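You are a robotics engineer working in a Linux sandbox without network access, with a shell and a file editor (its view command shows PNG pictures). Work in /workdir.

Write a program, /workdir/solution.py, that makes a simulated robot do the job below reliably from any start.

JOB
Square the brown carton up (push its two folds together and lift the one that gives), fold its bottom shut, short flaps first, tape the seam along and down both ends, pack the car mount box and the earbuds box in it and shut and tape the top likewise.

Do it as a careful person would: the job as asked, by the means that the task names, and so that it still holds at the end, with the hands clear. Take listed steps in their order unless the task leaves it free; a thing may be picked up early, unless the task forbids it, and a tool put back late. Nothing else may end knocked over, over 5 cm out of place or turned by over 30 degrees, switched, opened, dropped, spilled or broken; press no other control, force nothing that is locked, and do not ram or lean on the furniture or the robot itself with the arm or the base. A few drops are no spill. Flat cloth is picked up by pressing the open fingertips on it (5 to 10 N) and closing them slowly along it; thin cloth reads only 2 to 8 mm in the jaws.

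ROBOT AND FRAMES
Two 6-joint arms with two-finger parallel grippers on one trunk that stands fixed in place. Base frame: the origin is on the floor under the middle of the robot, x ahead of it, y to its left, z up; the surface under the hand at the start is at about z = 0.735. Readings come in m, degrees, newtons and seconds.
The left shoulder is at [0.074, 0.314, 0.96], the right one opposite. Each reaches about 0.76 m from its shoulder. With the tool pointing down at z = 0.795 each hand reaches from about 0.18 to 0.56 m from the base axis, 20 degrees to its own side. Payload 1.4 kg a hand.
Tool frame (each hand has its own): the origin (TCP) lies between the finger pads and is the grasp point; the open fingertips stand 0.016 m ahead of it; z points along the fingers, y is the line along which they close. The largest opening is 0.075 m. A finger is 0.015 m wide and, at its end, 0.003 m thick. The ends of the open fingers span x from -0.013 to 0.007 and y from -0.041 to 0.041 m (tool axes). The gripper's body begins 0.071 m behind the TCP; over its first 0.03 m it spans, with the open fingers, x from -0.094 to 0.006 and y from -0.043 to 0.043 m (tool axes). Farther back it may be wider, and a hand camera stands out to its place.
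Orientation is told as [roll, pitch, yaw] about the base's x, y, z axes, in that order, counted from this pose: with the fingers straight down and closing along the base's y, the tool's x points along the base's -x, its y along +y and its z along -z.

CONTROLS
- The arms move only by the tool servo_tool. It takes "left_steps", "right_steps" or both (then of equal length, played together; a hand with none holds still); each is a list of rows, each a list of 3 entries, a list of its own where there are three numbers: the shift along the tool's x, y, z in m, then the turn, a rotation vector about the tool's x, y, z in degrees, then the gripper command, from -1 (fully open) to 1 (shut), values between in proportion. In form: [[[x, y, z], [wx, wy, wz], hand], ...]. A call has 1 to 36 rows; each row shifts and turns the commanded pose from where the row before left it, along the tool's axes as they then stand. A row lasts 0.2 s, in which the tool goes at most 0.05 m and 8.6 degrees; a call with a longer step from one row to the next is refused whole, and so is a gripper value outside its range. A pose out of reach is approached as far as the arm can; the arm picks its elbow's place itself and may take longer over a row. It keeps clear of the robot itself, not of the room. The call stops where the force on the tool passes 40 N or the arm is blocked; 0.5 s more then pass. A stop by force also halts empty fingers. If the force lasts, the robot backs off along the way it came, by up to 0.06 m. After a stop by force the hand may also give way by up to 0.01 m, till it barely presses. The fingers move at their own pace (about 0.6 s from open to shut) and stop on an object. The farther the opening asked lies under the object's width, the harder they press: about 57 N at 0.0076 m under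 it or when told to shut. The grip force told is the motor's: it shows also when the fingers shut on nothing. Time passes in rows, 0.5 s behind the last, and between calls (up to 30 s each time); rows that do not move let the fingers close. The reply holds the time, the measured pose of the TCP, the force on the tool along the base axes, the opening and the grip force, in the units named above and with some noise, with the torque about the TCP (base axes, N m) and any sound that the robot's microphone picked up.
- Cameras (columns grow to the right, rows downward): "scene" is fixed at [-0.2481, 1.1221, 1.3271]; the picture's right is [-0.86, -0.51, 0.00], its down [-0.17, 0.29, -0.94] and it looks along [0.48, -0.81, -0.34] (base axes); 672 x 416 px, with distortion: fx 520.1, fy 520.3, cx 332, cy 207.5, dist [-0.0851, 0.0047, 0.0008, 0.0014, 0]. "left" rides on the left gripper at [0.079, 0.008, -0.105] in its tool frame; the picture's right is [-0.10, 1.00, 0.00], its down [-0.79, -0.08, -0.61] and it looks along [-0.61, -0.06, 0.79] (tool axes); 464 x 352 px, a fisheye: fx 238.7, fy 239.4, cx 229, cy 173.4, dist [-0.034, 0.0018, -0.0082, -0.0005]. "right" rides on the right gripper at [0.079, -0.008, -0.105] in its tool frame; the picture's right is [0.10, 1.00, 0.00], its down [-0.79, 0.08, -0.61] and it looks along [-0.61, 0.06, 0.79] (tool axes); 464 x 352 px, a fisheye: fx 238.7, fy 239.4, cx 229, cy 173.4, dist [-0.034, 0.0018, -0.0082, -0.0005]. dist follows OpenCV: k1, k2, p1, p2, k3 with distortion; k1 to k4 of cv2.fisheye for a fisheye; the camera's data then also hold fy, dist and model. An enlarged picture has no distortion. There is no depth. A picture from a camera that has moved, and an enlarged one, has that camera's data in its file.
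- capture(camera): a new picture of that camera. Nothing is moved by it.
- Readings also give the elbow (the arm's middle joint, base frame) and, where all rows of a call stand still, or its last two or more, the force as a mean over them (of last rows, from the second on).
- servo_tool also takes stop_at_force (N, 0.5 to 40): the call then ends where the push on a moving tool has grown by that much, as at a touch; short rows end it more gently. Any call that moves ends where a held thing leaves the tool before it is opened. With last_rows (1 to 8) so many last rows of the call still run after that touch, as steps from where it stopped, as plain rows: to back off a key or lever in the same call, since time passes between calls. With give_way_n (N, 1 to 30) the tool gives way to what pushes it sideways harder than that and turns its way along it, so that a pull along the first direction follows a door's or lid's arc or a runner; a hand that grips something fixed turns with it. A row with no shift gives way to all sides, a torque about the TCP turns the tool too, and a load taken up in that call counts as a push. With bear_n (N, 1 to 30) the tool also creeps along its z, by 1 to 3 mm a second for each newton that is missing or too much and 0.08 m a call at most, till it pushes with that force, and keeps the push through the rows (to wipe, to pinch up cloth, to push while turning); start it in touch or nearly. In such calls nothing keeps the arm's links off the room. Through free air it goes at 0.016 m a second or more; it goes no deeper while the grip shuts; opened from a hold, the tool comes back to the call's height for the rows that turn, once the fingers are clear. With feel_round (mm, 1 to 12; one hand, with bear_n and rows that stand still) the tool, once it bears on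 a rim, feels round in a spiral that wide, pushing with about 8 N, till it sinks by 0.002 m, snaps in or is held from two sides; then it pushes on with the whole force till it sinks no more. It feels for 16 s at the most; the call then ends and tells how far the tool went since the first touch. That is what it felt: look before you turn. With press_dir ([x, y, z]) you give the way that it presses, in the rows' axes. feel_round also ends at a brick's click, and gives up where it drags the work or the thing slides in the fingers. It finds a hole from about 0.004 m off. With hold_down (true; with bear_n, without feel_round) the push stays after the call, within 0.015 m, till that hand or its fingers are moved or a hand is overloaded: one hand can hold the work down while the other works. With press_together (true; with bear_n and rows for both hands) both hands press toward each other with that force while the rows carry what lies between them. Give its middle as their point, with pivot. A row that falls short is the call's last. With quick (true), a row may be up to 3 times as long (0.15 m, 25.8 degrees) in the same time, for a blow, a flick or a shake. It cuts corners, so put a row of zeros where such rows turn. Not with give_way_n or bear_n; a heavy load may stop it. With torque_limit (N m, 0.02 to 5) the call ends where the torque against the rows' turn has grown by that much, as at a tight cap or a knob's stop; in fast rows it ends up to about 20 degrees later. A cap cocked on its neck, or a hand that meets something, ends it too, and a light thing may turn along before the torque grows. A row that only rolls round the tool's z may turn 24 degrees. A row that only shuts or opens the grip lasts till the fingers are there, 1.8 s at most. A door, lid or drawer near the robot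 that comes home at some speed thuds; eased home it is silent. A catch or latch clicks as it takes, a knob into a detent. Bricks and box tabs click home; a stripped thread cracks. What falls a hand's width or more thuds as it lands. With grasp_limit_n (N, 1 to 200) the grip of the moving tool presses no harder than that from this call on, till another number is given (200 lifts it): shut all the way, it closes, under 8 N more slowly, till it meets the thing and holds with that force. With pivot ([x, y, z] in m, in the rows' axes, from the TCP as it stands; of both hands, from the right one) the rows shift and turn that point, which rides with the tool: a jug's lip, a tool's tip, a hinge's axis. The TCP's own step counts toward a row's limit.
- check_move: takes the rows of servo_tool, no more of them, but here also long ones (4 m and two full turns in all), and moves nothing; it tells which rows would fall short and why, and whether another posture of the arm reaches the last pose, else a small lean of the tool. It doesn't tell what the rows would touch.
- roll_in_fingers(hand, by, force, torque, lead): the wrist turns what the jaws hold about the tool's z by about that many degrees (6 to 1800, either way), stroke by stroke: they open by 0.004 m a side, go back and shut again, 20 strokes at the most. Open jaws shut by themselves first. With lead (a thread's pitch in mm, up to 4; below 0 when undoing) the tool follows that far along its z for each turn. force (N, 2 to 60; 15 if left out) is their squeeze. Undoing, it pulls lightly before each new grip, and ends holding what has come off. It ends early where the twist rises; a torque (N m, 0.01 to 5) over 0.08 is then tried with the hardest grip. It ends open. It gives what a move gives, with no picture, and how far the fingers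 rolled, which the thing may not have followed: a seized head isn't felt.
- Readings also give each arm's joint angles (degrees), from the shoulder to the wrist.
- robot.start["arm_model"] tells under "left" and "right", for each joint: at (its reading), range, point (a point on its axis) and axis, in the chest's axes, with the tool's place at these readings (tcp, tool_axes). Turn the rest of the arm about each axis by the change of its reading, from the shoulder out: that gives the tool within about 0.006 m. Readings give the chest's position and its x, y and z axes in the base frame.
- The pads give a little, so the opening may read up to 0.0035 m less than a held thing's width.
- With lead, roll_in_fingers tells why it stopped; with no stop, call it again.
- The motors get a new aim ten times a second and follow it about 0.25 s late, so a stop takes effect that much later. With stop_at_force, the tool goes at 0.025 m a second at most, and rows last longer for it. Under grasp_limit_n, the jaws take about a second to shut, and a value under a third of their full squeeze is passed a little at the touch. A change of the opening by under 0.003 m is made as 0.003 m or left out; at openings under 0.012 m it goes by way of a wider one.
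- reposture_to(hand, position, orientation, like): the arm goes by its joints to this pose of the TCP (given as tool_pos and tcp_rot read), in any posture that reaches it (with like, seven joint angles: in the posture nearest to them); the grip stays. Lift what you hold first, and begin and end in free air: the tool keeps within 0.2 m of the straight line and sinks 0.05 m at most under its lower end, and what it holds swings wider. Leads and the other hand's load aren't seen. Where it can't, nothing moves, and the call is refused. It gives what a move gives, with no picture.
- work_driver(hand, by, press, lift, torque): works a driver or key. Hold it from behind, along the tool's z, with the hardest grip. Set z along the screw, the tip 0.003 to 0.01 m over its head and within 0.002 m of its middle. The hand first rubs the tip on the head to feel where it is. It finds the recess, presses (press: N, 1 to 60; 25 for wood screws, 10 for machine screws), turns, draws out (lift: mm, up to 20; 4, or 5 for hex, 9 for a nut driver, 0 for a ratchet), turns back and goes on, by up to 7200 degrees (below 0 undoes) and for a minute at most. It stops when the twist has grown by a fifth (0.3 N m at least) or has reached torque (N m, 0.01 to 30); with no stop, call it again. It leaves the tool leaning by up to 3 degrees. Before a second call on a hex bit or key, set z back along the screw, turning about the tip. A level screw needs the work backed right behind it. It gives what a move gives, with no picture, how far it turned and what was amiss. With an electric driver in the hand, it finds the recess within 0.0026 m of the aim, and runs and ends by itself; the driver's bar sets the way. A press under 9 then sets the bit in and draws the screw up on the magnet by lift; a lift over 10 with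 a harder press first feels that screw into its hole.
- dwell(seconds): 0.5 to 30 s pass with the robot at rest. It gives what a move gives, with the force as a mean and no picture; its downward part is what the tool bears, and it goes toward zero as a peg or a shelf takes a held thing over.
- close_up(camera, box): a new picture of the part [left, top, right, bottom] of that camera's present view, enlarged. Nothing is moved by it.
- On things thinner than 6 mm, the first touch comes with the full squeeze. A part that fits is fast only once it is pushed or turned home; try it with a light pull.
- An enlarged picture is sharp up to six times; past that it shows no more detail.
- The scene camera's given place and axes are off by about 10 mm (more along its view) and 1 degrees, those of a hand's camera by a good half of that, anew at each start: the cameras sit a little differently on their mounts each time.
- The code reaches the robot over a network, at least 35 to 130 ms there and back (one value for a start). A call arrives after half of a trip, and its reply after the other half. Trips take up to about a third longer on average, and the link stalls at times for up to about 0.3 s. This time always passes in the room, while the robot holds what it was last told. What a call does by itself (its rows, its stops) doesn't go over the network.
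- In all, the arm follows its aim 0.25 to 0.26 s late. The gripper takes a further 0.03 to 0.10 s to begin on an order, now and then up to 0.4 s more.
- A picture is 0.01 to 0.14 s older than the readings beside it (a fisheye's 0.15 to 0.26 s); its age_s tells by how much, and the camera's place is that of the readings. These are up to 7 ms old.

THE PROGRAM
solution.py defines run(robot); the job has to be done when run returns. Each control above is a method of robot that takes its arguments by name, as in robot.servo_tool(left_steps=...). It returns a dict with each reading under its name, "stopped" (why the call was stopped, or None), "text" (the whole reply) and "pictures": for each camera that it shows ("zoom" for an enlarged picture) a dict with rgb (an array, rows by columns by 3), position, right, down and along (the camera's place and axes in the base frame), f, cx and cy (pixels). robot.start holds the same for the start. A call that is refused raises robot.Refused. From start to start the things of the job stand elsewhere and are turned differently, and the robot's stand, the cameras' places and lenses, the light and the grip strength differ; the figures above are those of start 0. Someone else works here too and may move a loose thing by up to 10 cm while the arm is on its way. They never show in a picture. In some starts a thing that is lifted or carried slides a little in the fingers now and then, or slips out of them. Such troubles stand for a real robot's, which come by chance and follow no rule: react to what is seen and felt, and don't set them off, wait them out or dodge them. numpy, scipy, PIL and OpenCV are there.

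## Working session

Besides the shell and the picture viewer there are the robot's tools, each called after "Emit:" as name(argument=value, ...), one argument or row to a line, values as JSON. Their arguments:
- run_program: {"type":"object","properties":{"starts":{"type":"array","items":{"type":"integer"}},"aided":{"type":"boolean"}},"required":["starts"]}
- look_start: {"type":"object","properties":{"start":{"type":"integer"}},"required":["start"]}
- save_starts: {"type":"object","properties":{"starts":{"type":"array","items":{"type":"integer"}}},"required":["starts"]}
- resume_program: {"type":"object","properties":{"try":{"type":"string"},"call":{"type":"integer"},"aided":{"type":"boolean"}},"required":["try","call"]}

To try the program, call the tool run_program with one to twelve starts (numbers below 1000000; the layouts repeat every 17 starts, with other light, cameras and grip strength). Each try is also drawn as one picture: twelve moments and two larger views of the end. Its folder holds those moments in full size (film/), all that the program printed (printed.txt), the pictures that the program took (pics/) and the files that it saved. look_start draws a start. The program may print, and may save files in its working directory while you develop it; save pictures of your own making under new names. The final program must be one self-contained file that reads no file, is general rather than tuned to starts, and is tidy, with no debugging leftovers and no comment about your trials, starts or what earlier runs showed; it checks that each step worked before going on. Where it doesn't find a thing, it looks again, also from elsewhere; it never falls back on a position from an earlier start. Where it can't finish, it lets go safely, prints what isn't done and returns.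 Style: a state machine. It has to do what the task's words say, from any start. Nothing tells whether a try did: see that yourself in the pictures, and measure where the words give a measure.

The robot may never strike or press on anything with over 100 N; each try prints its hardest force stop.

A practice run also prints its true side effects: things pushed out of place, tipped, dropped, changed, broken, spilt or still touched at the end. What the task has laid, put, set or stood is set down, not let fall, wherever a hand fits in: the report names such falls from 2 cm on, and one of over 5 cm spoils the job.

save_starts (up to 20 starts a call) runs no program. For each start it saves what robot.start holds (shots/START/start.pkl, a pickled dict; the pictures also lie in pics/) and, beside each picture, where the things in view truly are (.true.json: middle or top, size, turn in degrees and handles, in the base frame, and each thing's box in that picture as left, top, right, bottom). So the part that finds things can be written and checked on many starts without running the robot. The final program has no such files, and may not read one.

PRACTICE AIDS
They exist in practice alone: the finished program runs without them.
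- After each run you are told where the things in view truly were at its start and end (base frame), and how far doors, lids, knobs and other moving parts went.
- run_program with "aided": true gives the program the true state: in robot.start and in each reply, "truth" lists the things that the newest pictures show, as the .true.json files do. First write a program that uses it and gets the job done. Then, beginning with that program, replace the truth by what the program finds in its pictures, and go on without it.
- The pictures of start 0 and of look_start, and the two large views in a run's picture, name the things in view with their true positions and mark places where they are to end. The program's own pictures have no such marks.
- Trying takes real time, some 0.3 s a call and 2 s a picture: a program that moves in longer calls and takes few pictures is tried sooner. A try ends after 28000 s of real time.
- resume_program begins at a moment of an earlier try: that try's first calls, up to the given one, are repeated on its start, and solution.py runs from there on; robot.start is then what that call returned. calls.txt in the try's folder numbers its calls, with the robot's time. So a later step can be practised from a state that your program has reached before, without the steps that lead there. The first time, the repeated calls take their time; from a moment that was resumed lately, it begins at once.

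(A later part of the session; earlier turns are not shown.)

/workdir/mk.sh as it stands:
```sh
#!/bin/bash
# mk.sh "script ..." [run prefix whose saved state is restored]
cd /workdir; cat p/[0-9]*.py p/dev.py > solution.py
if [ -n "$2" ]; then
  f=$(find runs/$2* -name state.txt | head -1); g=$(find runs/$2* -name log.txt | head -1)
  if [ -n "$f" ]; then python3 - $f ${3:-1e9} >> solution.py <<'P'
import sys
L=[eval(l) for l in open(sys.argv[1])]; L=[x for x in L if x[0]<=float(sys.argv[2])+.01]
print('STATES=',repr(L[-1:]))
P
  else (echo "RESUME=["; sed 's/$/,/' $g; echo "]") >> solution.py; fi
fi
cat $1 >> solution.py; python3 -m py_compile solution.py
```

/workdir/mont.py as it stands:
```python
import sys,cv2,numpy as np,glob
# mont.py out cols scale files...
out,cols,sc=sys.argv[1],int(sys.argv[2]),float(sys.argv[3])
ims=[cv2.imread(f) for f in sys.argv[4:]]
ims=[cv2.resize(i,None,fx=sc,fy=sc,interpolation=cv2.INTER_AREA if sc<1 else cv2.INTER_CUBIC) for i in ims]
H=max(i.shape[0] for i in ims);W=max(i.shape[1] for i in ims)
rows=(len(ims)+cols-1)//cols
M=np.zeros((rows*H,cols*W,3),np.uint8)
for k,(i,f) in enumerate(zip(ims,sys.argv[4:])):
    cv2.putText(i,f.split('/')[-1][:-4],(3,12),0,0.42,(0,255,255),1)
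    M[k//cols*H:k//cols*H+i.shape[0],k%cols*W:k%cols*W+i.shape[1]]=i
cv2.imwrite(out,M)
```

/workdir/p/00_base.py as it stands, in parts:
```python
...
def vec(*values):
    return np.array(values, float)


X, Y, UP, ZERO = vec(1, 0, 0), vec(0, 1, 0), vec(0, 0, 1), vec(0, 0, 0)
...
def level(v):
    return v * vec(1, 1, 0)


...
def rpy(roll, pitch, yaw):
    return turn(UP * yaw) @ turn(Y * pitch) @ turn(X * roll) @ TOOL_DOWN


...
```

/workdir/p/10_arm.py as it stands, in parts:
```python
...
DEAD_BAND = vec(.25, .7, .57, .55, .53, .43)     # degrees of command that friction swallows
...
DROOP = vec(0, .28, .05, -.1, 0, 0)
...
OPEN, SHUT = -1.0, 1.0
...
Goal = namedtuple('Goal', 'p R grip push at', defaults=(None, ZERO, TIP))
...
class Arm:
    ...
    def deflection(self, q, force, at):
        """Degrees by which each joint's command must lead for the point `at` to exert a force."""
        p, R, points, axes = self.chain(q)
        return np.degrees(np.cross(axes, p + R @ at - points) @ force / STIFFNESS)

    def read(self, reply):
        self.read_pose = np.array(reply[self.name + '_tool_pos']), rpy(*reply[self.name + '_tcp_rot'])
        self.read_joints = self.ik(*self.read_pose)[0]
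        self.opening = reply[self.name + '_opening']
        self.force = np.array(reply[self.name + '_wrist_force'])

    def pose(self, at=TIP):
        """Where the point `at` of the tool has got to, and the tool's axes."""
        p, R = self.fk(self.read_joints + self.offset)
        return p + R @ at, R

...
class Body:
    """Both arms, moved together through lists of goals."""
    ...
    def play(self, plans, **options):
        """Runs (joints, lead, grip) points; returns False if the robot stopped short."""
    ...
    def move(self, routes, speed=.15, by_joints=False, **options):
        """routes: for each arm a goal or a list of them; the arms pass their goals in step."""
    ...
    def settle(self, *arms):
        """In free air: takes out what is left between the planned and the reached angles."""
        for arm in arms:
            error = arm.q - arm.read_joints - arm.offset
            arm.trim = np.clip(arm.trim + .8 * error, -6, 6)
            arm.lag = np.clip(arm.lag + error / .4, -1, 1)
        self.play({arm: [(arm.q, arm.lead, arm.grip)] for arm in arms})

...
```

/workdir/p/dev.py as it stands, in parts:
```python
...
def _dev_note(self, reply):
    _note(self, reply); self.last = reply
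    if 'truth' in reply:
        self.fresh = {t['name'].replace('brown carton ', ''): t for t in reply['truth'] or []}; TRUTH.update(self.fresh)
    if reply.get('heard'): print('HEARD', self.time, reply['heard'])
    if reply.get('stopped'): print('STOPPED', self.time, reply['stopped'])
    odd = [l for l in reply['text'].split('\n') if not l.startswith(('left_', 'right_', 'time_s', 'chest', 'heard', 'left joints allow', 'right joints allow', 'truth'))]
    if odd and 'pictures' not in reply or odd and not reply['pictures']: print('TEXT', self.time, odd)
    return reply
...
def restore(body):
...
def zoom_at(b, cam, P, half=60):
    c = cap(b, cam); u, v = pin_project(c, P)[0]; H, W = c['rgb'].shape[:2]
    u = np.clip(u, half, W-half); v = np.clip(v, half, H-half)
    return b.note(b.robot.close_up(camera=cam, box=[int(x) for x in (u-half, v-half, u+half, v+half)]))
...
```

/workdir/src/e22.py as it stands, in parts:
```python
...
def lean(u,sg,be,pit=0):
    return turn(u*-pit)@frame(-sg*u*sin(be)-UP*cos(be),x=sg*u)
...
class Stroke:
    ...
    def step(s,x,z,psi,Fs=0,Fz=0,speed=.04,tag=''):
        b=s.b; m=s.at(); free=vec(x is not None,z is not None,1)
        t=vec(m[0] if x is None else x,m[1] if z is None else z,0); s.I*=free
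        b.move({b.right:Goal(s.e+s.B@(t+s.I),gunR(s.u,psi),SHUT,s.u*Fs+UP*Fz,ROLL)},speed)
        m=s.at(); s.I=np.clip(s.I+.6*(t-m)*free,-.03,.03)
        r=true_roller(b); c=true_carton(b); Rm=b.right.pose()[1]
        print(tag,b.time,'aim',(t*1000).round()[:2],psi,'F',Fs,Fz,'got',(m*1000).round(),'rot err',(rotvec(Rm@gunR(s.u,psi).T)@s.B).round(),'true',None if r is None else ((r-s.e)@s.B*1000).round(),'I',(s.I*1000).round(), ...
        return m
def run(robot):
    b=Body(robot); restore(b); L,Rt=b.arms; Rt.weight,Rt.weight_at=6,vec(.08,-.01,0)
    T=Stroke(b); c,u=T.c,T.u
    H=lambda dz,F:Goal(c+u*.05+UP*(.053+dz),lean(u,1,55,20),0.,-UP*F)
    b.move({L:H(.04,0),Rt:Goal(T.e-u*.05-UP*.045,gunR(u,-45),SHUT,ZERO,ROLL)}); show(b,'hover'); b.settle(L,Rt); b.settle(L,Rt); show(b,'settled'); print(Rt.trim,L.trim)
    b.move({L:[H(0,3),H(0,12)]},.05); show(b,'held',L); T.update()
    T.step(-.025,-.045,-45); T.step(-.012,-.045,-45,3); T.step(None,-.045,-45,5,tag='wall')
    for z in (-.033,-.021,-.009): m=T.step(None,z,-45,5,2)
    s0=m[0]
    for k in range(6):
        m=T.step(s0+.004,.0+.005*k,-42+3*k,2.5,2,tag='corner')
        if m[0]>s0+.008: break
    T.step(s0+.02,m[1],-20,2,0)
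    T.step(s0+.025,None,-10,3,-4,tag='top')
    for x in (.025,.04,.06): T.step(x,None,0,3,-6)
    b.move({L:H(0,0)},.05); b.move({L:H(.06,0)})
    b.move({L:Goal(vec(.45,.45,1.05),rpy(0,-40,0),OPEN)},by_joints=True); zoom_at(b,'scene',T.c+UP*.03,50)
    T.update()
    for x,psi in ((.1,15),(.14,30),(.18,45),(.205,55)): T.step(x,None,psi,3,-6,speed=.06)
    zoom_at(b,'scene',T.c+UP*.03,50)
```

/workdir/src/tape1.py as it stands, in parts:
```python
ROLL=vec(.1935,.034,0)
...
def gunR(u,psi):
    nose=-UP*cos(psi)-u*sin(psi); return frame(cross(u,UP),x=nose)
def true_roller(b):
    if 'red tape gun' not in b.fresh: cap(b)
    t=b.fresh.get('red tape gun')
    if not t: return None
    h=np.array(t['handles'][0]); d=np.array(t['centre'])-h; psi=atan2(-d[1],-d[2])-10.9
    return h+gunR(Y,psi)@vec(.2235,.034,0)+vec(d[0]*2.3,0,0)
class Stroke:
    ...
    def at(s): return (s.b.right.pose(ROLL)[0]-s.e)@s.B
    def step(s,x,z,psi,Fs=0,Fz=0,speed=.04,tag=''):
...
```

Emit:
resume_program(
  try="035_start0",
  call=178,
  aided=true,
)

```text
start 0: the program ran to its end; ended at 343 s after 28 calls; force stops 0; side effects: tape gun is still touched; carton front bottom is still touched; picture: runs/037_start0/film.png
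truly, at the start (base frame, m): brown carton middle [0.435, -0.01, 0.743], turned -90.0 degrees; car mount box middle [0.335, 0.272, 0.765], turned -138.0 degrees; brown carton inside top [0.39, -0.01, 0.819], turned -90.0 degrees; earbuds box middle [0.555, 0.281, 0.757], turned 176.0 degrees; red tape gun middle [0.479, -0.436, 0.77], turned 10.0 degrees; brown carton right bottom flap middle [0.35, -0.196, 0.745], turned to -0.0 degrees (shut 90.0, open 0.0); brown carton back bottom flap middle [0.346, -0.16, 0.752], turned to 0.0 degrees (shut 90.0, open 0.0); short pink lead middle [0.519, 0.688, 0.737]; brown carton back wall middle [0.435, -0.16, 0.752], turned to 178.0 degrees (shut 90.0, open 0.0); short blue lead middle [0.519, 0.773, 0.737]; narrow pink plug middle [0.602, 0.669, 0.739], turned -90.0 degrees; brown carton back top flap middle [0.524, -0.16, 0.752], turned to 0.0 degrees (shut 90.0, open 0.0); wide pink plug middle [0.601, 0.709, 0.739], turned -90.0 degrees; short white lead middle [0.519, 0.858, 0.737]; narrow blue plug middle [0.602, 0.754, 0.739], turned -90.0 degrees; wide blue plug middle [0.601, 0.794, 0.739], turned -90.0 degrees
truly, at the end (base frame, m): brown carton middle [0.315, 0.283, 0.867], turned -73.0 degrees; car mount box middle [0.294, 0.446, 0.762], turned -166.0 degrees; brown carton inside top [0.388, 0.305, 0.912], turned -73.0 degrees; earbuds box middle [0.555, 0.281, 0.757], turned 176.0 degrees; brown carton right bottom flap middle [0.412, 0.232, 0.91], turned to 96.1 degrees (shut 90.0, open 0.0); brown carton right wall middle [0.422, 0.195, 0.867], turned to 87.5 degrees (shut 90.0, open 0.0); red tape gun middle [0.397, 0.14, 0.901], turned -80.0 degrees; brown carton front bottom flap middle [0.351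, 0.294, 0.918], turned to 90.3 degrees (shut 90.0, open 0.0); brown carton back bottom flap middle [0.427, 0.31, 0.918], turned to 90.0 degrees (shut 90.0, open 0.0); brown carton right top flap middle [0.421, 0.196, 0.782], turned to 1.4 degrees (shut 90.0, open 0.0); brown carton back wall middle [0.464, 0.321, 0.867], turned to 92.5 degrees (shut 90.0, open 0.0); brown carton left bottom flap middle [0.366, 0.372, 0.909], turned to 97.5 degrees (shut 90.0, open 0.0); brown carton front top flap middle [0.312, 0.282, 0.778], turned to -4.6 degrees (shut 90.0, open 0.0); brown carton back top flap middle [0.462, 0.321, 0.779], turned to 2.2 degrees (shut 90.0, open 0.0); brown carton left wall middle [0.357, 0.409, 0.867], turned to 87.5 degrees (shut 90.0, open 0.0); brown carton left top flap middle [0.358, 0.407, 0.782], turned to 2.8 degrees (shut 90.0, open 0.0)
truly, parts that move: brown carton right bottom flap turns from 90 (shut) to 0 (open) degrees: -0 at the start, -0 to 96.5 on the way, 96.1 at the end; brown carton back bottom flap turns from 90 (shut) to 0 (open) degrees: 0 at the start, 0 to 90.3 on the way, 90 at the end; brown carton back wall turns from 90 (shut) to 0 (open) degrees: 178 at the start, 92.5 to 178 on the way, 92.5 at the end; brown carton back top flap turns from 90 (shut) to 0 (open) degrees: 0 at the start, 0 to 2.3 on the way, 2.2 at the end; brown carton front bottom flap turns from 90 (shut) to 0 (open) degrees: 90.5 at the start, 90.3 to 90.5 on the way, 90.3 at the end; brown carton right wall turns from 90 (shut) to 0 (open) degrees: 87.5 at the start, 87.5 to 87.5 on the way, 87.5 at the end; brown carton right top flap turns from 90 (shut) to 0 (open) degrees: 0 at the start, 0 to 4.5 on the way, 1.4 at the end; brown carton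 left bottom flap turns from 90 (shut) to 0 (open) degrees: 98 at the start, 97.5 to 98 on the way, 97.5 at the end
r [ 2. -3.  4.] true [103.  -3.  16.] I [-0. -5. -2.] F [-8.2 -4.9  3.4] carton [122.  -0.   9.]
TEXT 315.7 ['stops so far: 1']
corner 315.7 aim [112.   0.] -42 F 2.5 2 got [109. -12.   3.] rot err [ 2. -2.  0.] true [104.  -0.   3.] I [ 2.  2. -4.] F [-4.  -6.9 -0.1] carton [122.  -0.   9.]
TEXT 316.7 ['stops so far: 1']
corner 316.7 aim [112.   5.] -39 F 2.5 2 got [132.  11.  -1.] rot err [1. 1. 2.] true [130.  24.   0.] I [-11.  -2.  -3.] F [-0.7 -7.1  0.8] carton [122.   0.   9.]
TEXT 318.3 ['stops so far: 1']
 318.3 aim [128.  11.] -20 F 2 0 got [145.   8.  -4.] rot err [2. 2. 3.] true [146.  24.   1.] I [-21.   0.  -0.] F [-1.6 -6.4 -1.4] carton [122.   0.   9.]
HEARD 319.6 rip
TEXT 319.6 ['stops so far: 1']
top 319.6 aim [133.   8.] -10 F 3 -4 got [155.   5.   2.] rot err [2. 3. 6.] true [159.  24.   9.] I [-30.   0.  -2.] F [-1.4 -1.5 -1.6] carton [122.  -0.   9.]
HEARD 323.3 snap
TEXT 323.3 ['stops so far: 1']
 323.3 aim [25.  5.] 0 F 3 -6 got [ 28. -56. -47.] rot err [13.  4.  4.] true [ 27. -46. -34.] I [-30.   0.  27.] F [ 0.8 -3.9  1. ] carton [122.  -0.   9.]
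TEXT 325.7 ['stops so far: 1']
 325.7 aim [ 40. -56.] 0 F 3 -6 got [  39. -124.  -33.] rot err [14.  3.  3.] true [  36. -115.  -21.] I [-29.   0.  30.] F [-1.2 -2.2 -1. ] carton [122.  -0.   9.]
TEXT 328.2 ['stops so far: 1']
 328.2 aim [  60. -124.] 0 F 3 -6 got [  57. -170.  -14.] rot err [9. 3. 3.] true [  57. -156.   -5.] I [-27.   0.  30.] F [-1.1  2.6 -0.4] carton [122.  -0.   9.]
TEXT 329.4 ['stops so far: 1']
TEXT 330.4 ['stops so far: 1']
TEXT 334.9 ['stops so far: 1']
carton t=335 c [ 0.428 -0.013  0.867] x [ 0.09 -1.    0.  ] top [-0. -0. -1.] wall 88 {'kb': 90, 'fb': 90, 'lb': 98, 'rb': 96}
TEXT 339.0 ['stops so far: 1']
 339.0 aim [ 100. -170.] 15 F 3 -6 got [ 126. -171.   35.] rot err [-2.  2.  9.] true [ 133. -155.   36.] I [-30.   0.   9.] F [-4.8  7.2 -1.3] carton [135.  -0.  15.]
TEXT 340.5 ['stops so far: 1']
 340.5 aim [ 140. -171.] 30 F 3 -6 got [ 176. -167.   20.] rot err [-3.  3. 12.] true [ 182. -157.   17.] I [-30.   0.  -3.] F [-5.4  9.3 -1.3] carton [205.   0.  -1.]
TEXT 341.9 ['stops so far: 1']
 341.9 aim [ 180. -167.] 45 F 3 -6 got [ 205. -163.    4.] rot err [-2.  2. 12.] true [ 208. -158.   -6.] I [-30.   0.  -5.] F [-7.6 11.7 -0.1] carton [278.  -0. -18.]
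TEXT 343.1 ['stops so far: 1']
 343.1 aim [ 205. -163.] 55 F 3 -6 got [ 241. -160.    7.] rot err [-4. -2. 21.] true [ 247. -158.   -9.] I [-30.   0.  -9.] F [-12.9  15.4  -0.2] carton [318.  -0.  -9.]
```

```bash
cd /workdir; grep -v "stops so far" runs/037_start0/printed.txt | head -16; python3 mont.py v/m.png 3 1 runs/037_start0/film/0[2-7]*.png
```

```text
carton t=300 c [ 0.437 -0.11   0.867] x [ 0.04 -1.   -0.  ] top [-0.  0. -1.] wall 88 {'kb': 90, 'fb': 90, 'ft': 1, 'lb': 98, 'rb': 96}
hover t=301.8 l tip [ 0.426 -0.039  0.902] rpy [  21.  -45. -104.] err [ -9.  21. -58.] F [-5.6  4.8 -0.7] o 0.0377 q [ 36.  22. 104.  13.  62. -48.]
hover t=301.8 r tip [ 0.464 -0.433  0.999] rpy [ 91. -47. -88.] err [-2.  0. 11.] F [ 0.3 -1.5 -0.9] o 0.0218 q [-38.   6. 148. -65.  50.  43.]
settled t=303.4 l tip [ 0.433 -0.071  0.971] rpy [  36.  -52. -118.] err [ -2. -12.  10.] F [-2.2  1.9 -2.6] o 0.0377 q [ 37.  18. 102.   7.  58. -46.]
settled t=303.4 r tip [ 0.464 -0.429  0.977] rpy [ 87. -42. -85.] err [ -2.   5. -11.] F [ 0.3 -1.6 -0.6] o 0.0218 q [-37.   9. 149. -65.  50.  46.]
[ 0.438  2.693  0.141 -1.008 -0.254  2.297] [ 0.121 -5.558 -1.302 -5.872 -3.876  1.523]
STOPPED 306.2 stopped in row 8 (left hand): the arm was blocked (hand on something outside); the commanded pose is now the measured one
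held t=306.2 l tip [ 0.433 -0.073  0.938] rpy [  37.  -54. -119.] err [-0. -0. -0.] F [ 0.3 -1.   0.5] o 0.0377 q [ 37.  20. 108.  -4.  57. -45.]
carton t=306 c [ 0.427 -0.135  0.867] x [ 0.07 -1.    0.  ] top [-0. -0. -1.] wall 88 {'kb': 90, 'fb': 90, 'ft': 2, 'lb': 98, 'rb': 96}
 307.0 aim [-25. -45.] -45 F 0 0 got [-15. -62. -16.] rot err [ 6. -1.  4.] true [-17. -57. -22.] I [-6. 10. 10.] F [ 3.2 -2.7 -2.6] carton [0. 0. 0.]
 308.1 aim [-12. -45.] -45 F 3 0 got [ 11. -39. -14.] rot err [5. 4. 6.] true [  7. -37. -14.] I [-20.   7.  18.] F [-0.4 -4.8 -0.9] carton [26. -0.  0.]
wall 309.5 aim [ 11. -45.] -45 F 5 0 got [ 50. -39. -10.] rot err [5. 5. 7.] true [ 49. -35. -10.] I [-0.  3. 24.] F [-2.3 -6.   1.7] carton [68.  0.  2.]
 311.4 aim [ 50. -33.] -45 F 5 2 got [ 92. -17.  -0.] rot err [4. 5. 9.] true [ 92. -11.   2.] I [-0. -6. 25.] F [-2.5 -6.1  2.4] carton [111.   0.   5.]
HEARD 313.2 rip
 313.2 aim [ 92. -21.] -45 F 5 2 got [106. -18.  24.] rot err [ 2. -1.  5.] true [102.  -6.  24.] I [-0. -8. 10.] F [-8.  -5.1  2.1] carton [121.  -0.   9.]
 314.4 aim [106.  -9.] -45 F 5 2 got [108. -13.  20.] rot err [ 2. -3.  4.] true [103.  -3.  16.] I [-0. -5. -2.] F [-8.2 -4.9  3.4] carton [122.  -0.   9.]
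```

View /workdir/v/m.png

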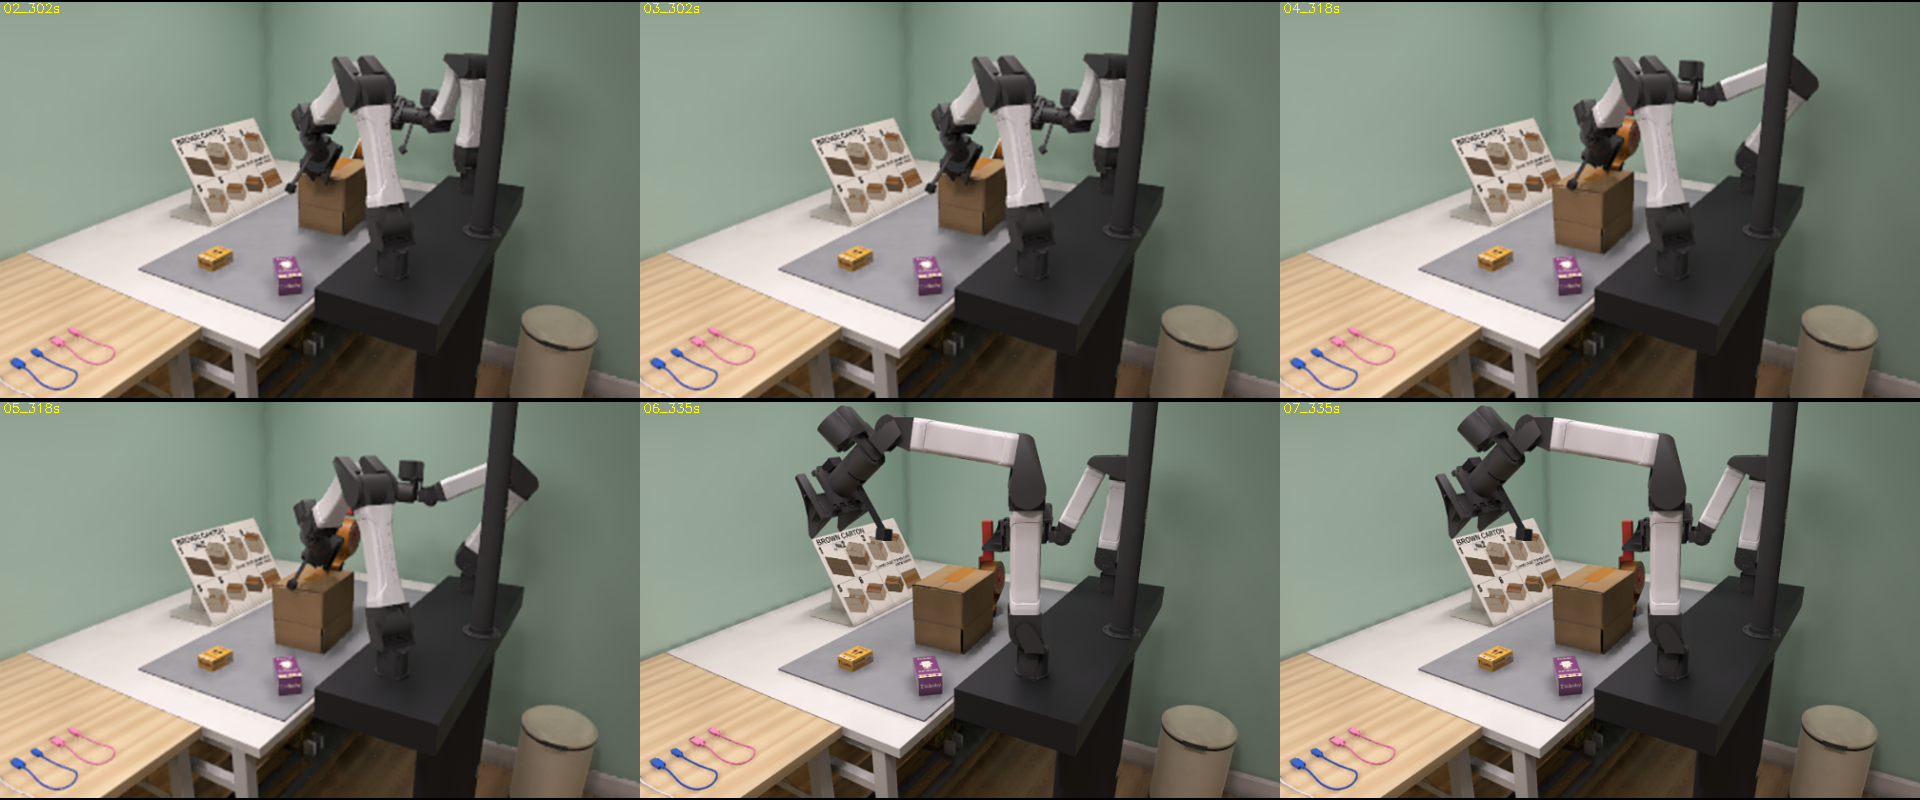

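```bash
cd /workdir
sed -i "s/'right joints allow', 'truth'))/'right joints allow', 'truth', 'stops so far', 'stopped'))/" p/dev.py
python3 - <<'E'
s=open('/workdir/p/10_arm.py').read()
s=s.replace("""            arm.trim = np.clip(arm.trim + .8 * error, -6, 6)
            arm.lag = np.clip(arm.lag + error / .4, -1, 1)
""","""            arm.trim = np.clip(arm.trim + .7 * error, -4, 4)
""")
open('/workdir/p/10_arm.py','w').write(s)
s=open('/workdir/src/e22.py').read()
s=s.replace("lean(u,1,55,20)","lean(u,1,38,15)").replace("    b.move({L:H(.04,0),Rt","    b.move({L:Goal(L.pose()[0]+UP*.09,L.pose()[1])})\n    b.move({L:H(.04,0),Rt").replace("b.settle(L,Rt); b.settle(L,Rt);","b.settle(L,Rt);").replace("H(0,12)","H(0,15)")
s=s.replace("        return m\n","        if abs((c[0]-s.c)@s.u)>.03 and tag!='far': raise SystemExit\n        return m\n")
open('/workdir/src/e22.py','w').write(s)
E
./mk.sh src/e22.py 035
```

```text
(no output)
```

Emit:
resume_program(
  try="035_start0",
  call=178,
  aided=true,
)

```text
start 0: the program ran to its end; ended at 335 s after 28 calls; force stops 0; side effects: tape gun is still touched; picture: runs/038_start0/film.png
truly, at the start (base frame, m): brown carton middle [0.435, -0.01, 0.743], turned -90.0 degrees; car mount box middle [0.335, 0.272, 0.765], turned -138.0 degrees; brown carton inside top [0.39, -0.01, 0.819], turned -90.0 degrees; earbuds box middle [0.555, 0.281, 0.757], turned 176.0 degrees; red tape gun middle [0.479, -0.436, 0.77], turned 10.0 degrees; brown carton right bottom flap middle [0.35, -0.196, 0.745], turned to -0.0 degrees (shut 90.0, open 0.0); brown carton back bottom flap middle [0.346, -0.16, 0.752], turned to 0.0 degrees (shut 90.0, open 0.0); short pink lead middle [0.519, 0.688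, 0.737]; brown carton back wall middle [0.435, -0.16, 0.752], turned to 178.0 degrees (shut 90.0, open 0.0); short blue lead middle [0.519, 0.773, 0.737]; narrow pink plug middle [0.602, 0.669, 0.739], turned -90.0 degrees; brown carton back top flap middle [0.524, -0.16, 0.752], turned to 0.0 degrees (shut 90.0, open 0.0); wide pink plug middle [0.601, 0.709, 0.739], turned -90.0 degrees; short white lead middle [0.519, 0.858, 0.737]; narrow blue plug middle [0.602, 0.754, 0.739], turned -90.0 degrees; wide blue plug middle [0.601, 0.794, 0.739], turned -90.0 degrees
truly, at the end (base frame, m): brown carton middle [0.374, -0.156, 0.867], turned -86.0 degrees; car mount box middle [0.335, 0.273, 0.765], turned -138.0 degrees; earbuds box middle [0.555, 0.281, 0.757], turned 176.0 degrees; red tape gun middle [0.407, 0.013, 1.062], turned -78.0 degrees; brown carton left bottom flap middle [0.445, -0.08, 0.909], turned to 97.8 degrees (shut 90.0, open 0.0); brown carton left wall middle [0.444, -0.042, 0.867], turned to 87.5 degrees (shut 90.0, open 0.0); brown carton front bottom flap middle [0.413, -0.154, 0.918], turned to 90.4 degrees (shut 90.0, open 0.0); brown carton back bottom flap middle [0.49, -0.154, 0.918], turned to 90.0 degrees (shut 90.0, open 0.0); brown carton left top flap middle [0.444, -0.043, 0.782], turned to 0.3 degrees (shut 90.0, open 0.0); brown carton back wall middle [0.528, -0.152, 0.867], turned to 92.5 degrees (shut 90.0, open 0.0); brown carton front top flap middle [0.375, -0.156, 0.779], turned to 0.2 degrees (shut 90.0, open 0.0); packing board middle [0.485, -0.085, 0.738], turned -90.0 degrees; brown carton back top flap middle [0.528, -0.152, 0.779], turned to 0.5 degrees (shut 90.0, open 0.0); brown carton right wall middle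 [0.459, -0.265, 0.867], turned to 87.5 degrees (shut 90.0, open 0.0); short pink lead middle [0.519, 0.688, 0.737]; narrow pink plug middle [0.602, 0.669, 0.739], turned -90.0 degrees
truly, parts that move: brown carton right bottom flap turns from 90 (shut) to 0 (open) degrees: -0 at the start, -0 to 96.5 on the way, 96.4 at the end; brown carton back bottom flap turns from 90 (shut) to 0 (open) degrees: 0 at the start, 0 to 90.3 on the way, 90 at the end; brown carton back wall turns from 90 (shut) to 0 (open) degrees: 178 at the start, 92.5 to 178 on the way, 92.5 at the end; brown carton back top flap turns from 90 (shut) to 0 (open) degrees: 0 at the start, 0 to 1.7 on the way, 0.5 at the end; brown carton left wall turns from 90 (shut) to 0 (open) degrees: 87.5 at the start, 87.5 to 87.5 on the way, 87.5 at the end; brown carton left top flap turns from 90 (shut) to 0 (open) degrees: 0.3 at the start, 0.3 to 0.3 on the way, 0.3 at the end; brown carton front bottom flap turns from 90 (shut) to 0 (open) degrees: 90.4 at the start, 90.3 to 90.4 on the way, 90.4 at the end; brown carton front top flap turns from 90 (shut) to 0 (open) degrees: 1.3 at the start, -0.8 to 1.3 on the way, 0.2 at the end
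 rot err [1. 1. 1.] true [-18. -38.  -1.] I [-0. -3.  4.] F [-6.9 -1.3 -1.8] carton [-0.  0.  0.]
HEARD 310.6 rip
 310.6 aim [-11. -33.] -45 F 5 2 got [-11. -25.   9.] rot err [-1.  0.  0.] true [-19. -19.   9.] I [ 0. -8. -2.] F [-8.8 -6.7  2.6] carton [-0.  0.  0.]
HEARD 311.6 rip
 311.6 aim [-11. -21.] -45 F 5 2 got [-10. -15.   3.] rot err [-1.  0.  1.] true [-18.  -9.   4.] I [  0. -11.  -3.] F [-6.2 -5.9  2.8] carton [-0.  0.  0.]
 312.7 aim [-10.  -9.] -45 F 5 2 got [-10.  -8.   0.] rot err [-1.  0.  1.] true [-18.  -2.   1.] I [  0. -12.  -4.] F [-4.1 -5.8  1. ] carton [-0.  0.  1.]
corner 313.7 aim [-6.  0.] -42 F 2.5 2 got [-10.  -6.   5.] rot err [-1. -0. -1.] true [-17.   2.   4.] I [ 2. -8. -6.] F [-4.  -7.1  0.7] carton [-0.  0.  1.]
HEARD 314.7 rip
corner 314.7 aim [-6.  5.] -39 F 2.5 2 got [ 1. 12.  2.] rot err [-1.  1. -0.] true [-6. 19.  2.] I [ -2. -12.  -7.] F [-1.9 -5.5  0.6] carton [-0.  0.  1.]
 316.6 aim [10. 12.] -20 F 2 0 got [28. 11. -5.] rot err [-0.  3.  2.] true [22. 24. -0.] I [-13. -12.  -4.] F [ 0.8 -3.5 -1.1] carton [-1.  0.  1.]
top 318.0 aim [15. 11.] -10 F 3 -4 got [31.  9. -8.] rot err [2. 3. 3.] true [26. 23. -2.] I [-23.   0.   1.] F [-1.6 -3.9  1.1] carton [-1.  0.  0.]
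HEARD 319.3 rip
 319.3 aim [25.  9.] 0 F 3 -6 got [37.  6. -0.] rot err [1. 4. 4.] true [36. 24.  7.] I [-30.   0.   1.] F [-0.4  0.  -0.4] carton [-1.  0.  0.]
 320.3 aim [40.  6.] 0 F 3 -6 got [41.  6.  1.] rot err [1. 3. 3.] true [39. 24.  7.] I [-30.   0.   0.] F [-1.6  3.8  0.4] carton [-1.  0.  0.]
HEARD 321.5 rip
 321.5 aim [60.  6.] 0 F 3 -6 got [61.  6.  1.] rot err [1. 3. 3.] true [61. 23.  7.] I [-30.   0.  -1.] F [-1.3  1.8  0.6] carton [-1.  0.  0.]
carton t=328 c [ 0.452 -0.154  0.867] x [ 0.07 -1.   -0.  ] top [-0.  0. -1.] wall 88 {'kb': 90, 'kt': 1, 'fb': 90, 'lb': 98, 'rb': 96}
HEARD 330.1 rip
 330.1 aim [100.   6.] 15 F 3 -6 got [111.   6.  10.] rot err [-1.  3.  4.] true [114.  23.  12.] I [-30.   0.  -7.] F [-2.   0.1 -1.5] carton [0. 0. 0.]
HEARD 331.6 rip
 331.6 aim [140.   6.] 30 F 3 -6 got [162.   9.   9.] rot err [-2.  3.  7.] true [167.  21.   3.] I [-30.   0. -12.] F [-4.1 -0.3 -2.2] carton [0. 0. 0.]
HEARD 333.1 rip
 333.1 aim [180.   9.] 45 F 3 -6 got [198.  11.   5.] rot err [-3.  4.  6.] true [201.  18.  -7.] I [-30.   0. -16.] F [-4.8  3.2 -4.1] carton [0. 0. 0.]
 334.4 aim [205.  11.] 55 F 3 -6 got [215.  11.  -3.] rot err [-2.  5.  4.] true [217.  16. -17.] I [-30.   0. -14.] F [-3.5  5.1 -1.2] carton [ 0.  0. -1.]
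```

```bash
cd /workdir; head -12 runs/038_start0/printed.txt | cut -c1-200; tail -1 runs/038_start0/calls.txt; cat src/tape1.py > src/e23.py; cat >> src/e23.py <<'E'
def run(robot):
    b=Body(robot); restore(b); L,Rt=b.arms
    T=Stroke(b); c,u=T.c,T.u; T.I=vec(-.03,0,-.014)
    z=T.at()[1]
    for x in (.225,.233): T.step(x,z,65,3,-3,tag='far')
    zoom_at(b,'scene',T.c+UP*.03+u*.1,45)
    T.I[0]=-.03
    for dz in (-.01,-.02,-.03,-.045,-.06):
        T.step(.238,z+dz,72,-1,-3,tag='far')
        if dz in(-.03,-.06): zoom_at(b,'scene',T.c+UP*.03+u*.1,45)
E
./mk.sh src/e23.py 038
```

```text
carton t=300 c [ 0.437 -0.11   0.867] x [ 0.04 -1.   -0.  ] top [ 0.  0. -1.] wall 88 {'kb': 90, 'kt': 1, 'fb': 90, 'ft': 1, 'rb': 96}
hover t=303.1 l tip [ 0.431 -0.038  0.919] rpy [ 13. -31. -94.] err [ -4.  22. -42.] F [-5.2  8.4  6.9] o 0.0377 q [ 40.  30.  81.  40.  74. -46.]
hover t=303.1 r tip [ 0.461 -0.432  1.002] rpy [ 91. -47. -88.] err [-5.  2. 14.] F [-1.  -2.4 -0.9] o 0.0218 q [-38.   4. 149. -64.  50.  44.]
settled t=304.0 l tip [ 0.43  -0.044  0.92 ] rpy [ 13. -31. -95.] err [ -5.  16. -40.] F [-3.2  7.3  2.8] o 0.0377 q [ 41.  30.  81.  39.  74. -46.]
settled t=304.0 r tip [ 0.464 -0.436  0.991] rpy [ 90. -46. -89.] err [-2. -2.  3.] F [-2.1 -2.2 -2.2] o 0.0218 q [-38.   7. 149. -67.  51.  44.]
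[ 0.142  2.867 -0.383 -1.985  0.135  0.941] [ 0.565 -2.42  -0.51  -2.384 -1.464  0.206]
held t=306.2 l tip [ 0.434 -0.039  0.907] rpy [ 17. -33. -95.] err [ -1.  21. -13.] F [-1.3  7.7 29.3] o 0.0371 q [ 40.  27.  89.  30.  75. -45.]
carton t=306 c [ 0.452 -0.152  0.867] x [ 0.06 -1.   -0.  ] top [ 0.  0. -1.] wall 88 {'kb': 90, 'kt': 2, 'fb': 90, 'rb': 96}
 307.5 aim [-25. -45.] -45 F 0 0 got [-22. -46.  -3.] rot err [1. 0. 1.] true [-25. -39.  -5.] I [-2.  1.  2.] F [ 2.1 -3.2 -3.1] carton [-0.  0. -0.]
HEARD 308.6 rip
 308.6 aim [-12. -45.] -45 F 3 0 got [-12. -40.  -3.] rot err [0. 1. 1.] true [-19. -34.  -3.] I [-2. -2.  4.] F [-6.3 -7.2  1.5] carton [-0.  0.  0.]
wall 309.5 aim [-12. -45.] -45 F 5 0 got [-11. -44.  -1.] rot err [1. 1. 1.] true [-18. -38.  -1.] I [-0. -3.  4.] F [-6.9 -1.3 -1.8] carton [-0.  0.  0.]
206 334.6 s close_up
```

Emit:
resume_program(
  try="038_start0",
  call=206,
  aided=true,
)

```text
start 0: the program ran to its end; ended at 344 s after 13 calls; force stops 0; side effects: tape gun is still touched; picture: runs/039_start0/film.png
truly, at the start (base frame, m): brown carton middle [0.435, -0.01, 0.743], turned -90.0 degrees; car mount box middle [0.335, 0.272, 0.765], turned -138.0 degrees; brown carton inside top [0.39, -0.01, 0.819], turned -90.0 degrees; earbuds box middle [0.555, 0.281, 0.757], turned 176.0 degrees; red tape gun middle [0.479, -0.436, 0.77], turned 10.0 degrees; brown carton right bottom flap middle [0.35, -0.196, 0.745], turned to -0.0 degrees (shut 90.0, open 0.0); brown carton back bottom flap middle [0.346, -0.16, 0.752], turned to 0.0 degrees (shut 90.0, open 0.0); short pink lead middle [0.519, 0.688, 0.737]; brown carton back wall middle [0.435, -0.16, 0.752], turned to 178.0 degrees (shut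 90.0, open 0.0); short blue lead middle [0.519, 0.773, 0.737]; narrow pink plug middle [0.602, 0.669, 0.739], turned -90.0 degrees; brown carton back top flap middle [0.524, -0.16, 0.752], turned to 0.0 degrees (shut 90.0, open 0.0); wide pink plug middle [0.601, 0.709, 0.739], turned -90.0 degrees; short white lead middle [0.519, 0.858, 0.737]; narrow blue plug middle [0.602, 0.754, 0.739], turned -90.0 degrees; wide blue plug middle [0.601, 0.794, 0.739], turned -90.0 degrees
truly, at the end (base frame, m): brown carton middle [0.374, -0.154, 0.869], turned -86.0 degrees; car mount box middle [0.335, 0.273, 0.765], turned -138.0 degrees; earbuds box middle [0.555, 0.281, 0.757], turned 176.0 degrees; red tape gun middle [0.416, 0.094, 0.97], turned -90.0 degrees; brown carton left wall middle [0.443, -0.04, 0.867], turned to 87.5 degrees (shut 90.0, open 0.0); brown carton left bottom flap middle [0.444, -0.077, 0.91], turned to 97.8 degrees (shut 90.0, open 0.0); brown carton left top flap middle [0.443, -0.042, 0.782], turned to 0.3 degrees (shut 90.0, open 0.0); brown carton front bottom flap middle [0.412, -0.15, 0.92], turned to 90.4 degrees (shut 90.0, open 0.0); brown carton back bottom flap middle [0.489, -0.151, 0.92], turned to 90.0 degrees (shut 90.0, open 0.0); packing board middle [0.485, -0.085, 0.738], turned -90.0 degrees; brown carton back wall middle [0.528, -0.149, 0.869], turned to 92.5 degrees (shut 90.0, open 0.0); brown carton front top flap middle [0.374, -0.155, 0.781], turned to 0.4 degrees (shut 90.0, open 0.0); brown carton back top flap middle [0.527, -0.151, 0.781], turned to 0.3 degrees (shut 90.0, open 0.0); brown carton right wall middle [0.459, -0.263, 0.871], turned to 87.5 degrees (shut 90.0, open 0.0); short pink lead middle [0.519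, 0.688, 0.737]; narrow pink plug middle [0.602, 0.669, 0.739], turned -90.0 degrees
truly, parts that move: brown carton right bottom flap turns from 90 (shut) to 0 (open) degrees: -0 at the start, -0 to 96.5 on the way, 96.4 at the end; brown carton back bottom flap turns from 90 (shut) to 0 (open) degrees: 0 at the start, 0 to 90.3 on the way, 90 at the end; brown carton back wall turns from 90 (shut) to 0 (open) degrees: 178 at the start, 92.5 to 178 on the way, 92.5 at the end; brown carton back top flap turns from 90 (shut) to 0 (open) degrees: 0 at the start, 0 to 1.7 on the way, 0.3 at the end; brown carton left wall turns from 90 (shut) to 0 (open) degrees: 87.5 at the start, 87.5 to 87.5 on the way, 87.5 at the end; brown carton left top flap turns from 90 (shut) to 0 (open) degrees: 0.3 at the start, 0.3 to 0.3 on the way, 0.3 at the end; brown carton front bottom flap turns from 90 (shut) to 0 (open) degrees: 90.4 at the start, 90.3 to 90.4 on the way, 90.4 at the end; brown carton front top flap turns from 90 (shut) to 0 (open) degrees: 1.3 at the start, -0.8 to 1.3 on the way, 0.4 at the end
carton t=335 c [ 0.451 -0.154  0.867] x [ 0.07 -1.   -0.  ] top [ 0.  0. -1.] wall 88 {'kb': 90, 'fb': 90, 'lb': 98, 'rb': 96}
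far 335.9 aim [225.  11.] 65 F 3 -3 got [223.  10.  -6.] rot err [-1.  4.  1.] true [224.  14. -24.] I [-29.   0. -10.] F [-6.1  2.7 -0.3] carton [ 0. -0. -0.]
far 336.9 aim [233.  11.] 65 F 3 -3 got [226.  10.  -7.] rot err [ 0.  4. -1.] true [227.  14. -23.] I [-24.   1.  -6.] F [-3.9  3.1 -0.8] carton [ 0. -0. -0.]
far 338.3 aim [238.   1.] 72 F -1 -3 got [205.   8. -13.] rot err [ 1.  0. -5.] true [208.  11. -33.] I [-10.  -3.   1.] F [-0.6  3.9 -0.5] carton [ 0. -0. -0.]
far 339.7 aim [238.  -9.] 72 F -1 -3 got [213.   7. -11.] rot err [  2.  -1. -10.] true [215.  11. -30.] I [  5. -13.   8.] F [-4.8  4.4 -1.3] carton [ 0. -0. -0.]
far 341.1 aim [238. -19.] 72 F -1 -3 got [224.   3.  -9.] rot err [  3.  -2. -13.] true [223.  10. -30.] I [ 14. -26.  14.] F [-4.5  6.6 -2. ] carton [ 0. -0. -0.]
far 342.9 aim [238. -34.] 72 F -1 -3 got [228.  -9.  -3.] rot err [  3.  -2. -16.] true [226.   9. -28.] I [ 19. -30.  16.] F [-4.8  8.  -2.8] carton [ 0.  1. -0.]
far 344.1 aim [238. -49.] 72 F -1 -3 got [233. -16.  -2.] rot err [  3.  -2. -18.] true [231.   6. -26.] I [ 22. -30.  17.] F [-4.7  9.7 -1. ] carton [ 2.  2. -0.]
```

```bash
cd /workdir; python3 mont.py v/m.png 3 1 $(ls runs/038_start0/pics/*zoom.png | tail -2) $(ls runs/039_start0/pics/*zoom.png | tail -3)
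```

```text
(no output)
```

View /workdir/v/m.png

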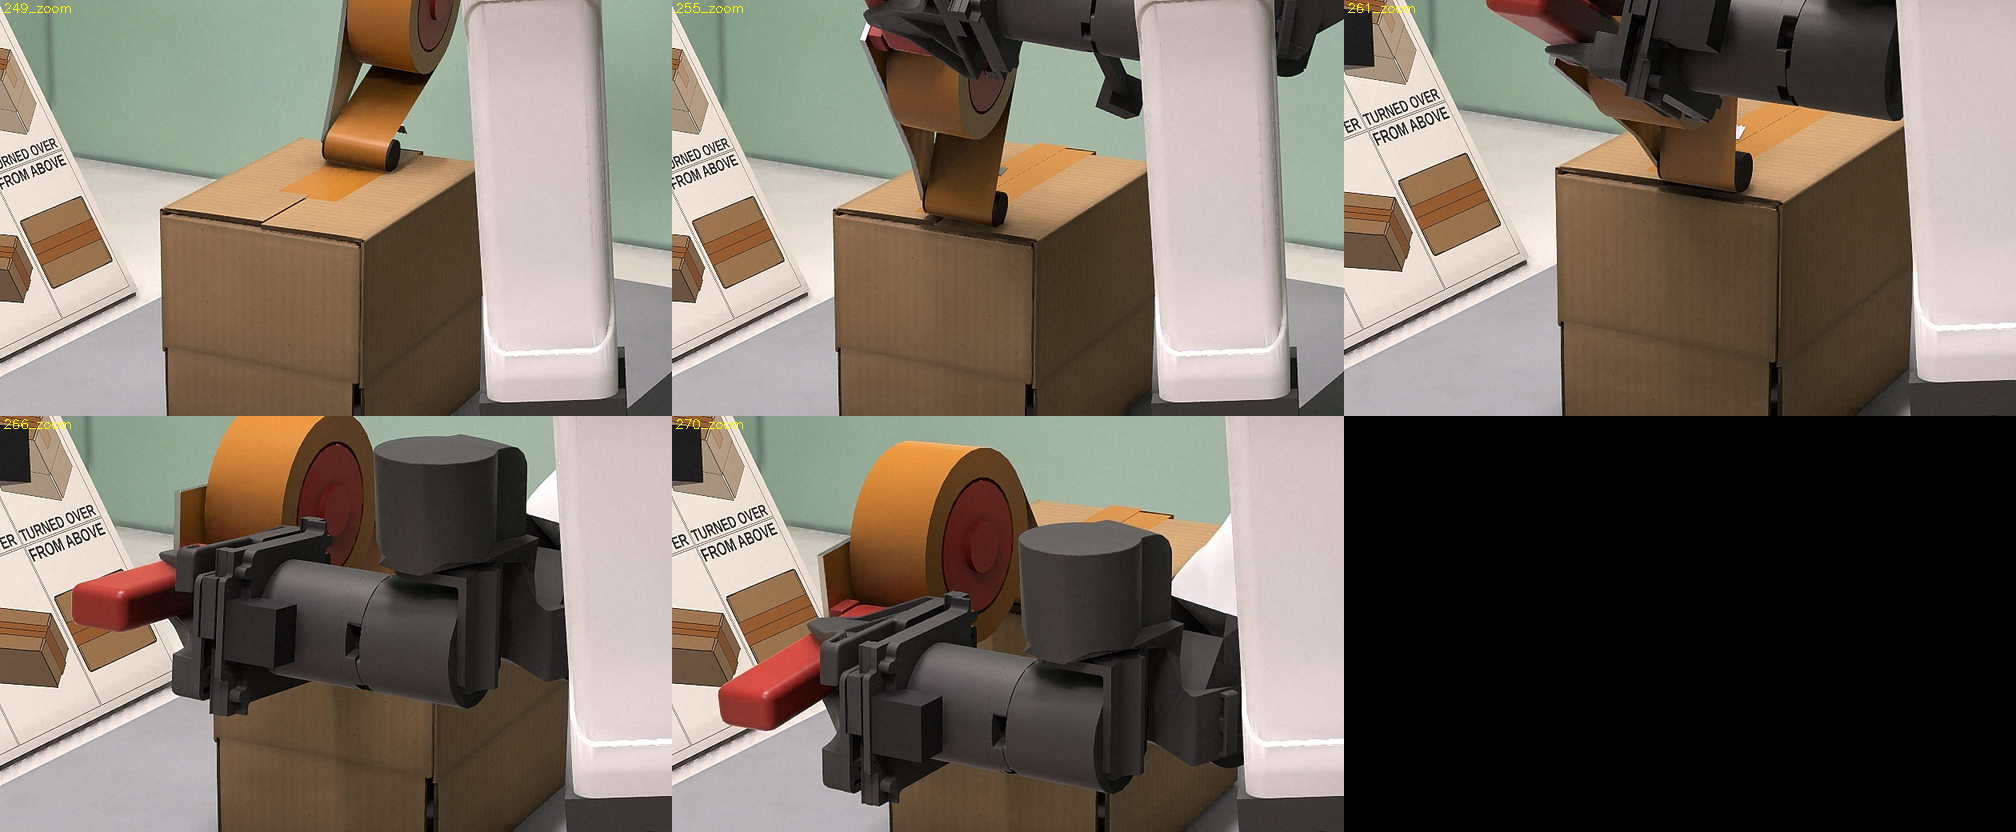

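```bash
cd /workdir; cat src/tape1.py > src/e24.py; cat >> src/e24.py <<'E'
def run(robot):
    b=Body(robot); restore(b); L,Rt=b.arms; Rt.weight,Rt.weight_at=0,vec(.08,-.01,0)
    T=Stroke(b); c,u=T.c,T.u
    b.move({L:Goal(L.pose()[0]+vec(0,.06,.09),L.pose()[1])}); b.move({L:Goal(vec(.45,.5,1.05),rpy(0,-40,0),OPEN)},by_joints=True)
    DEAD_BAND[:]=0; DROOP[:]=0; D=[]
    for s,z,psi in ((-.08,-.05,-45),(-.06,.04,-45),(-.02,.08,-20),(.03,.08,0),(.1,.08,10),(.16,.08,35),(.22,.08,55),(.28,.06,70),(.29,-.02,70),(.29,-.04,45)):
        b.move({Rt:Goal(T.e+u*s+UP*z,gunR(u,psi),SHUT,ZERO,ROLL)}); q=Rt.q.copy()
        for sg in (1,-1):
            b.play({Rt:[(q+sg*vec(1.5,2,-2,3,2,2)*f,np.zeros(6),1) for f in (.7,1.4,1.4,1,.6,.3,0)]})
            D.append(Rt.read_joints-q); r=true_roller(b); print(s,z,psi,sg,'dq',D[-1].round(1),'F',Rt.force,'o',Rt.opening,'true-meas',None if r is None else ((r-Rt.pose(ROLL)[0])*1000).round())
        print('   mid',((D[-1]+D[-2])/2).round(1),'band',(abs(D[-1]-D[-2])/2).round(1),'model',-Rt.deflection(q,UP*6,Rt.weight_at).round(1),q.round())
E
./mk.sh src/e24.py 035
```

```text
(no output)
```

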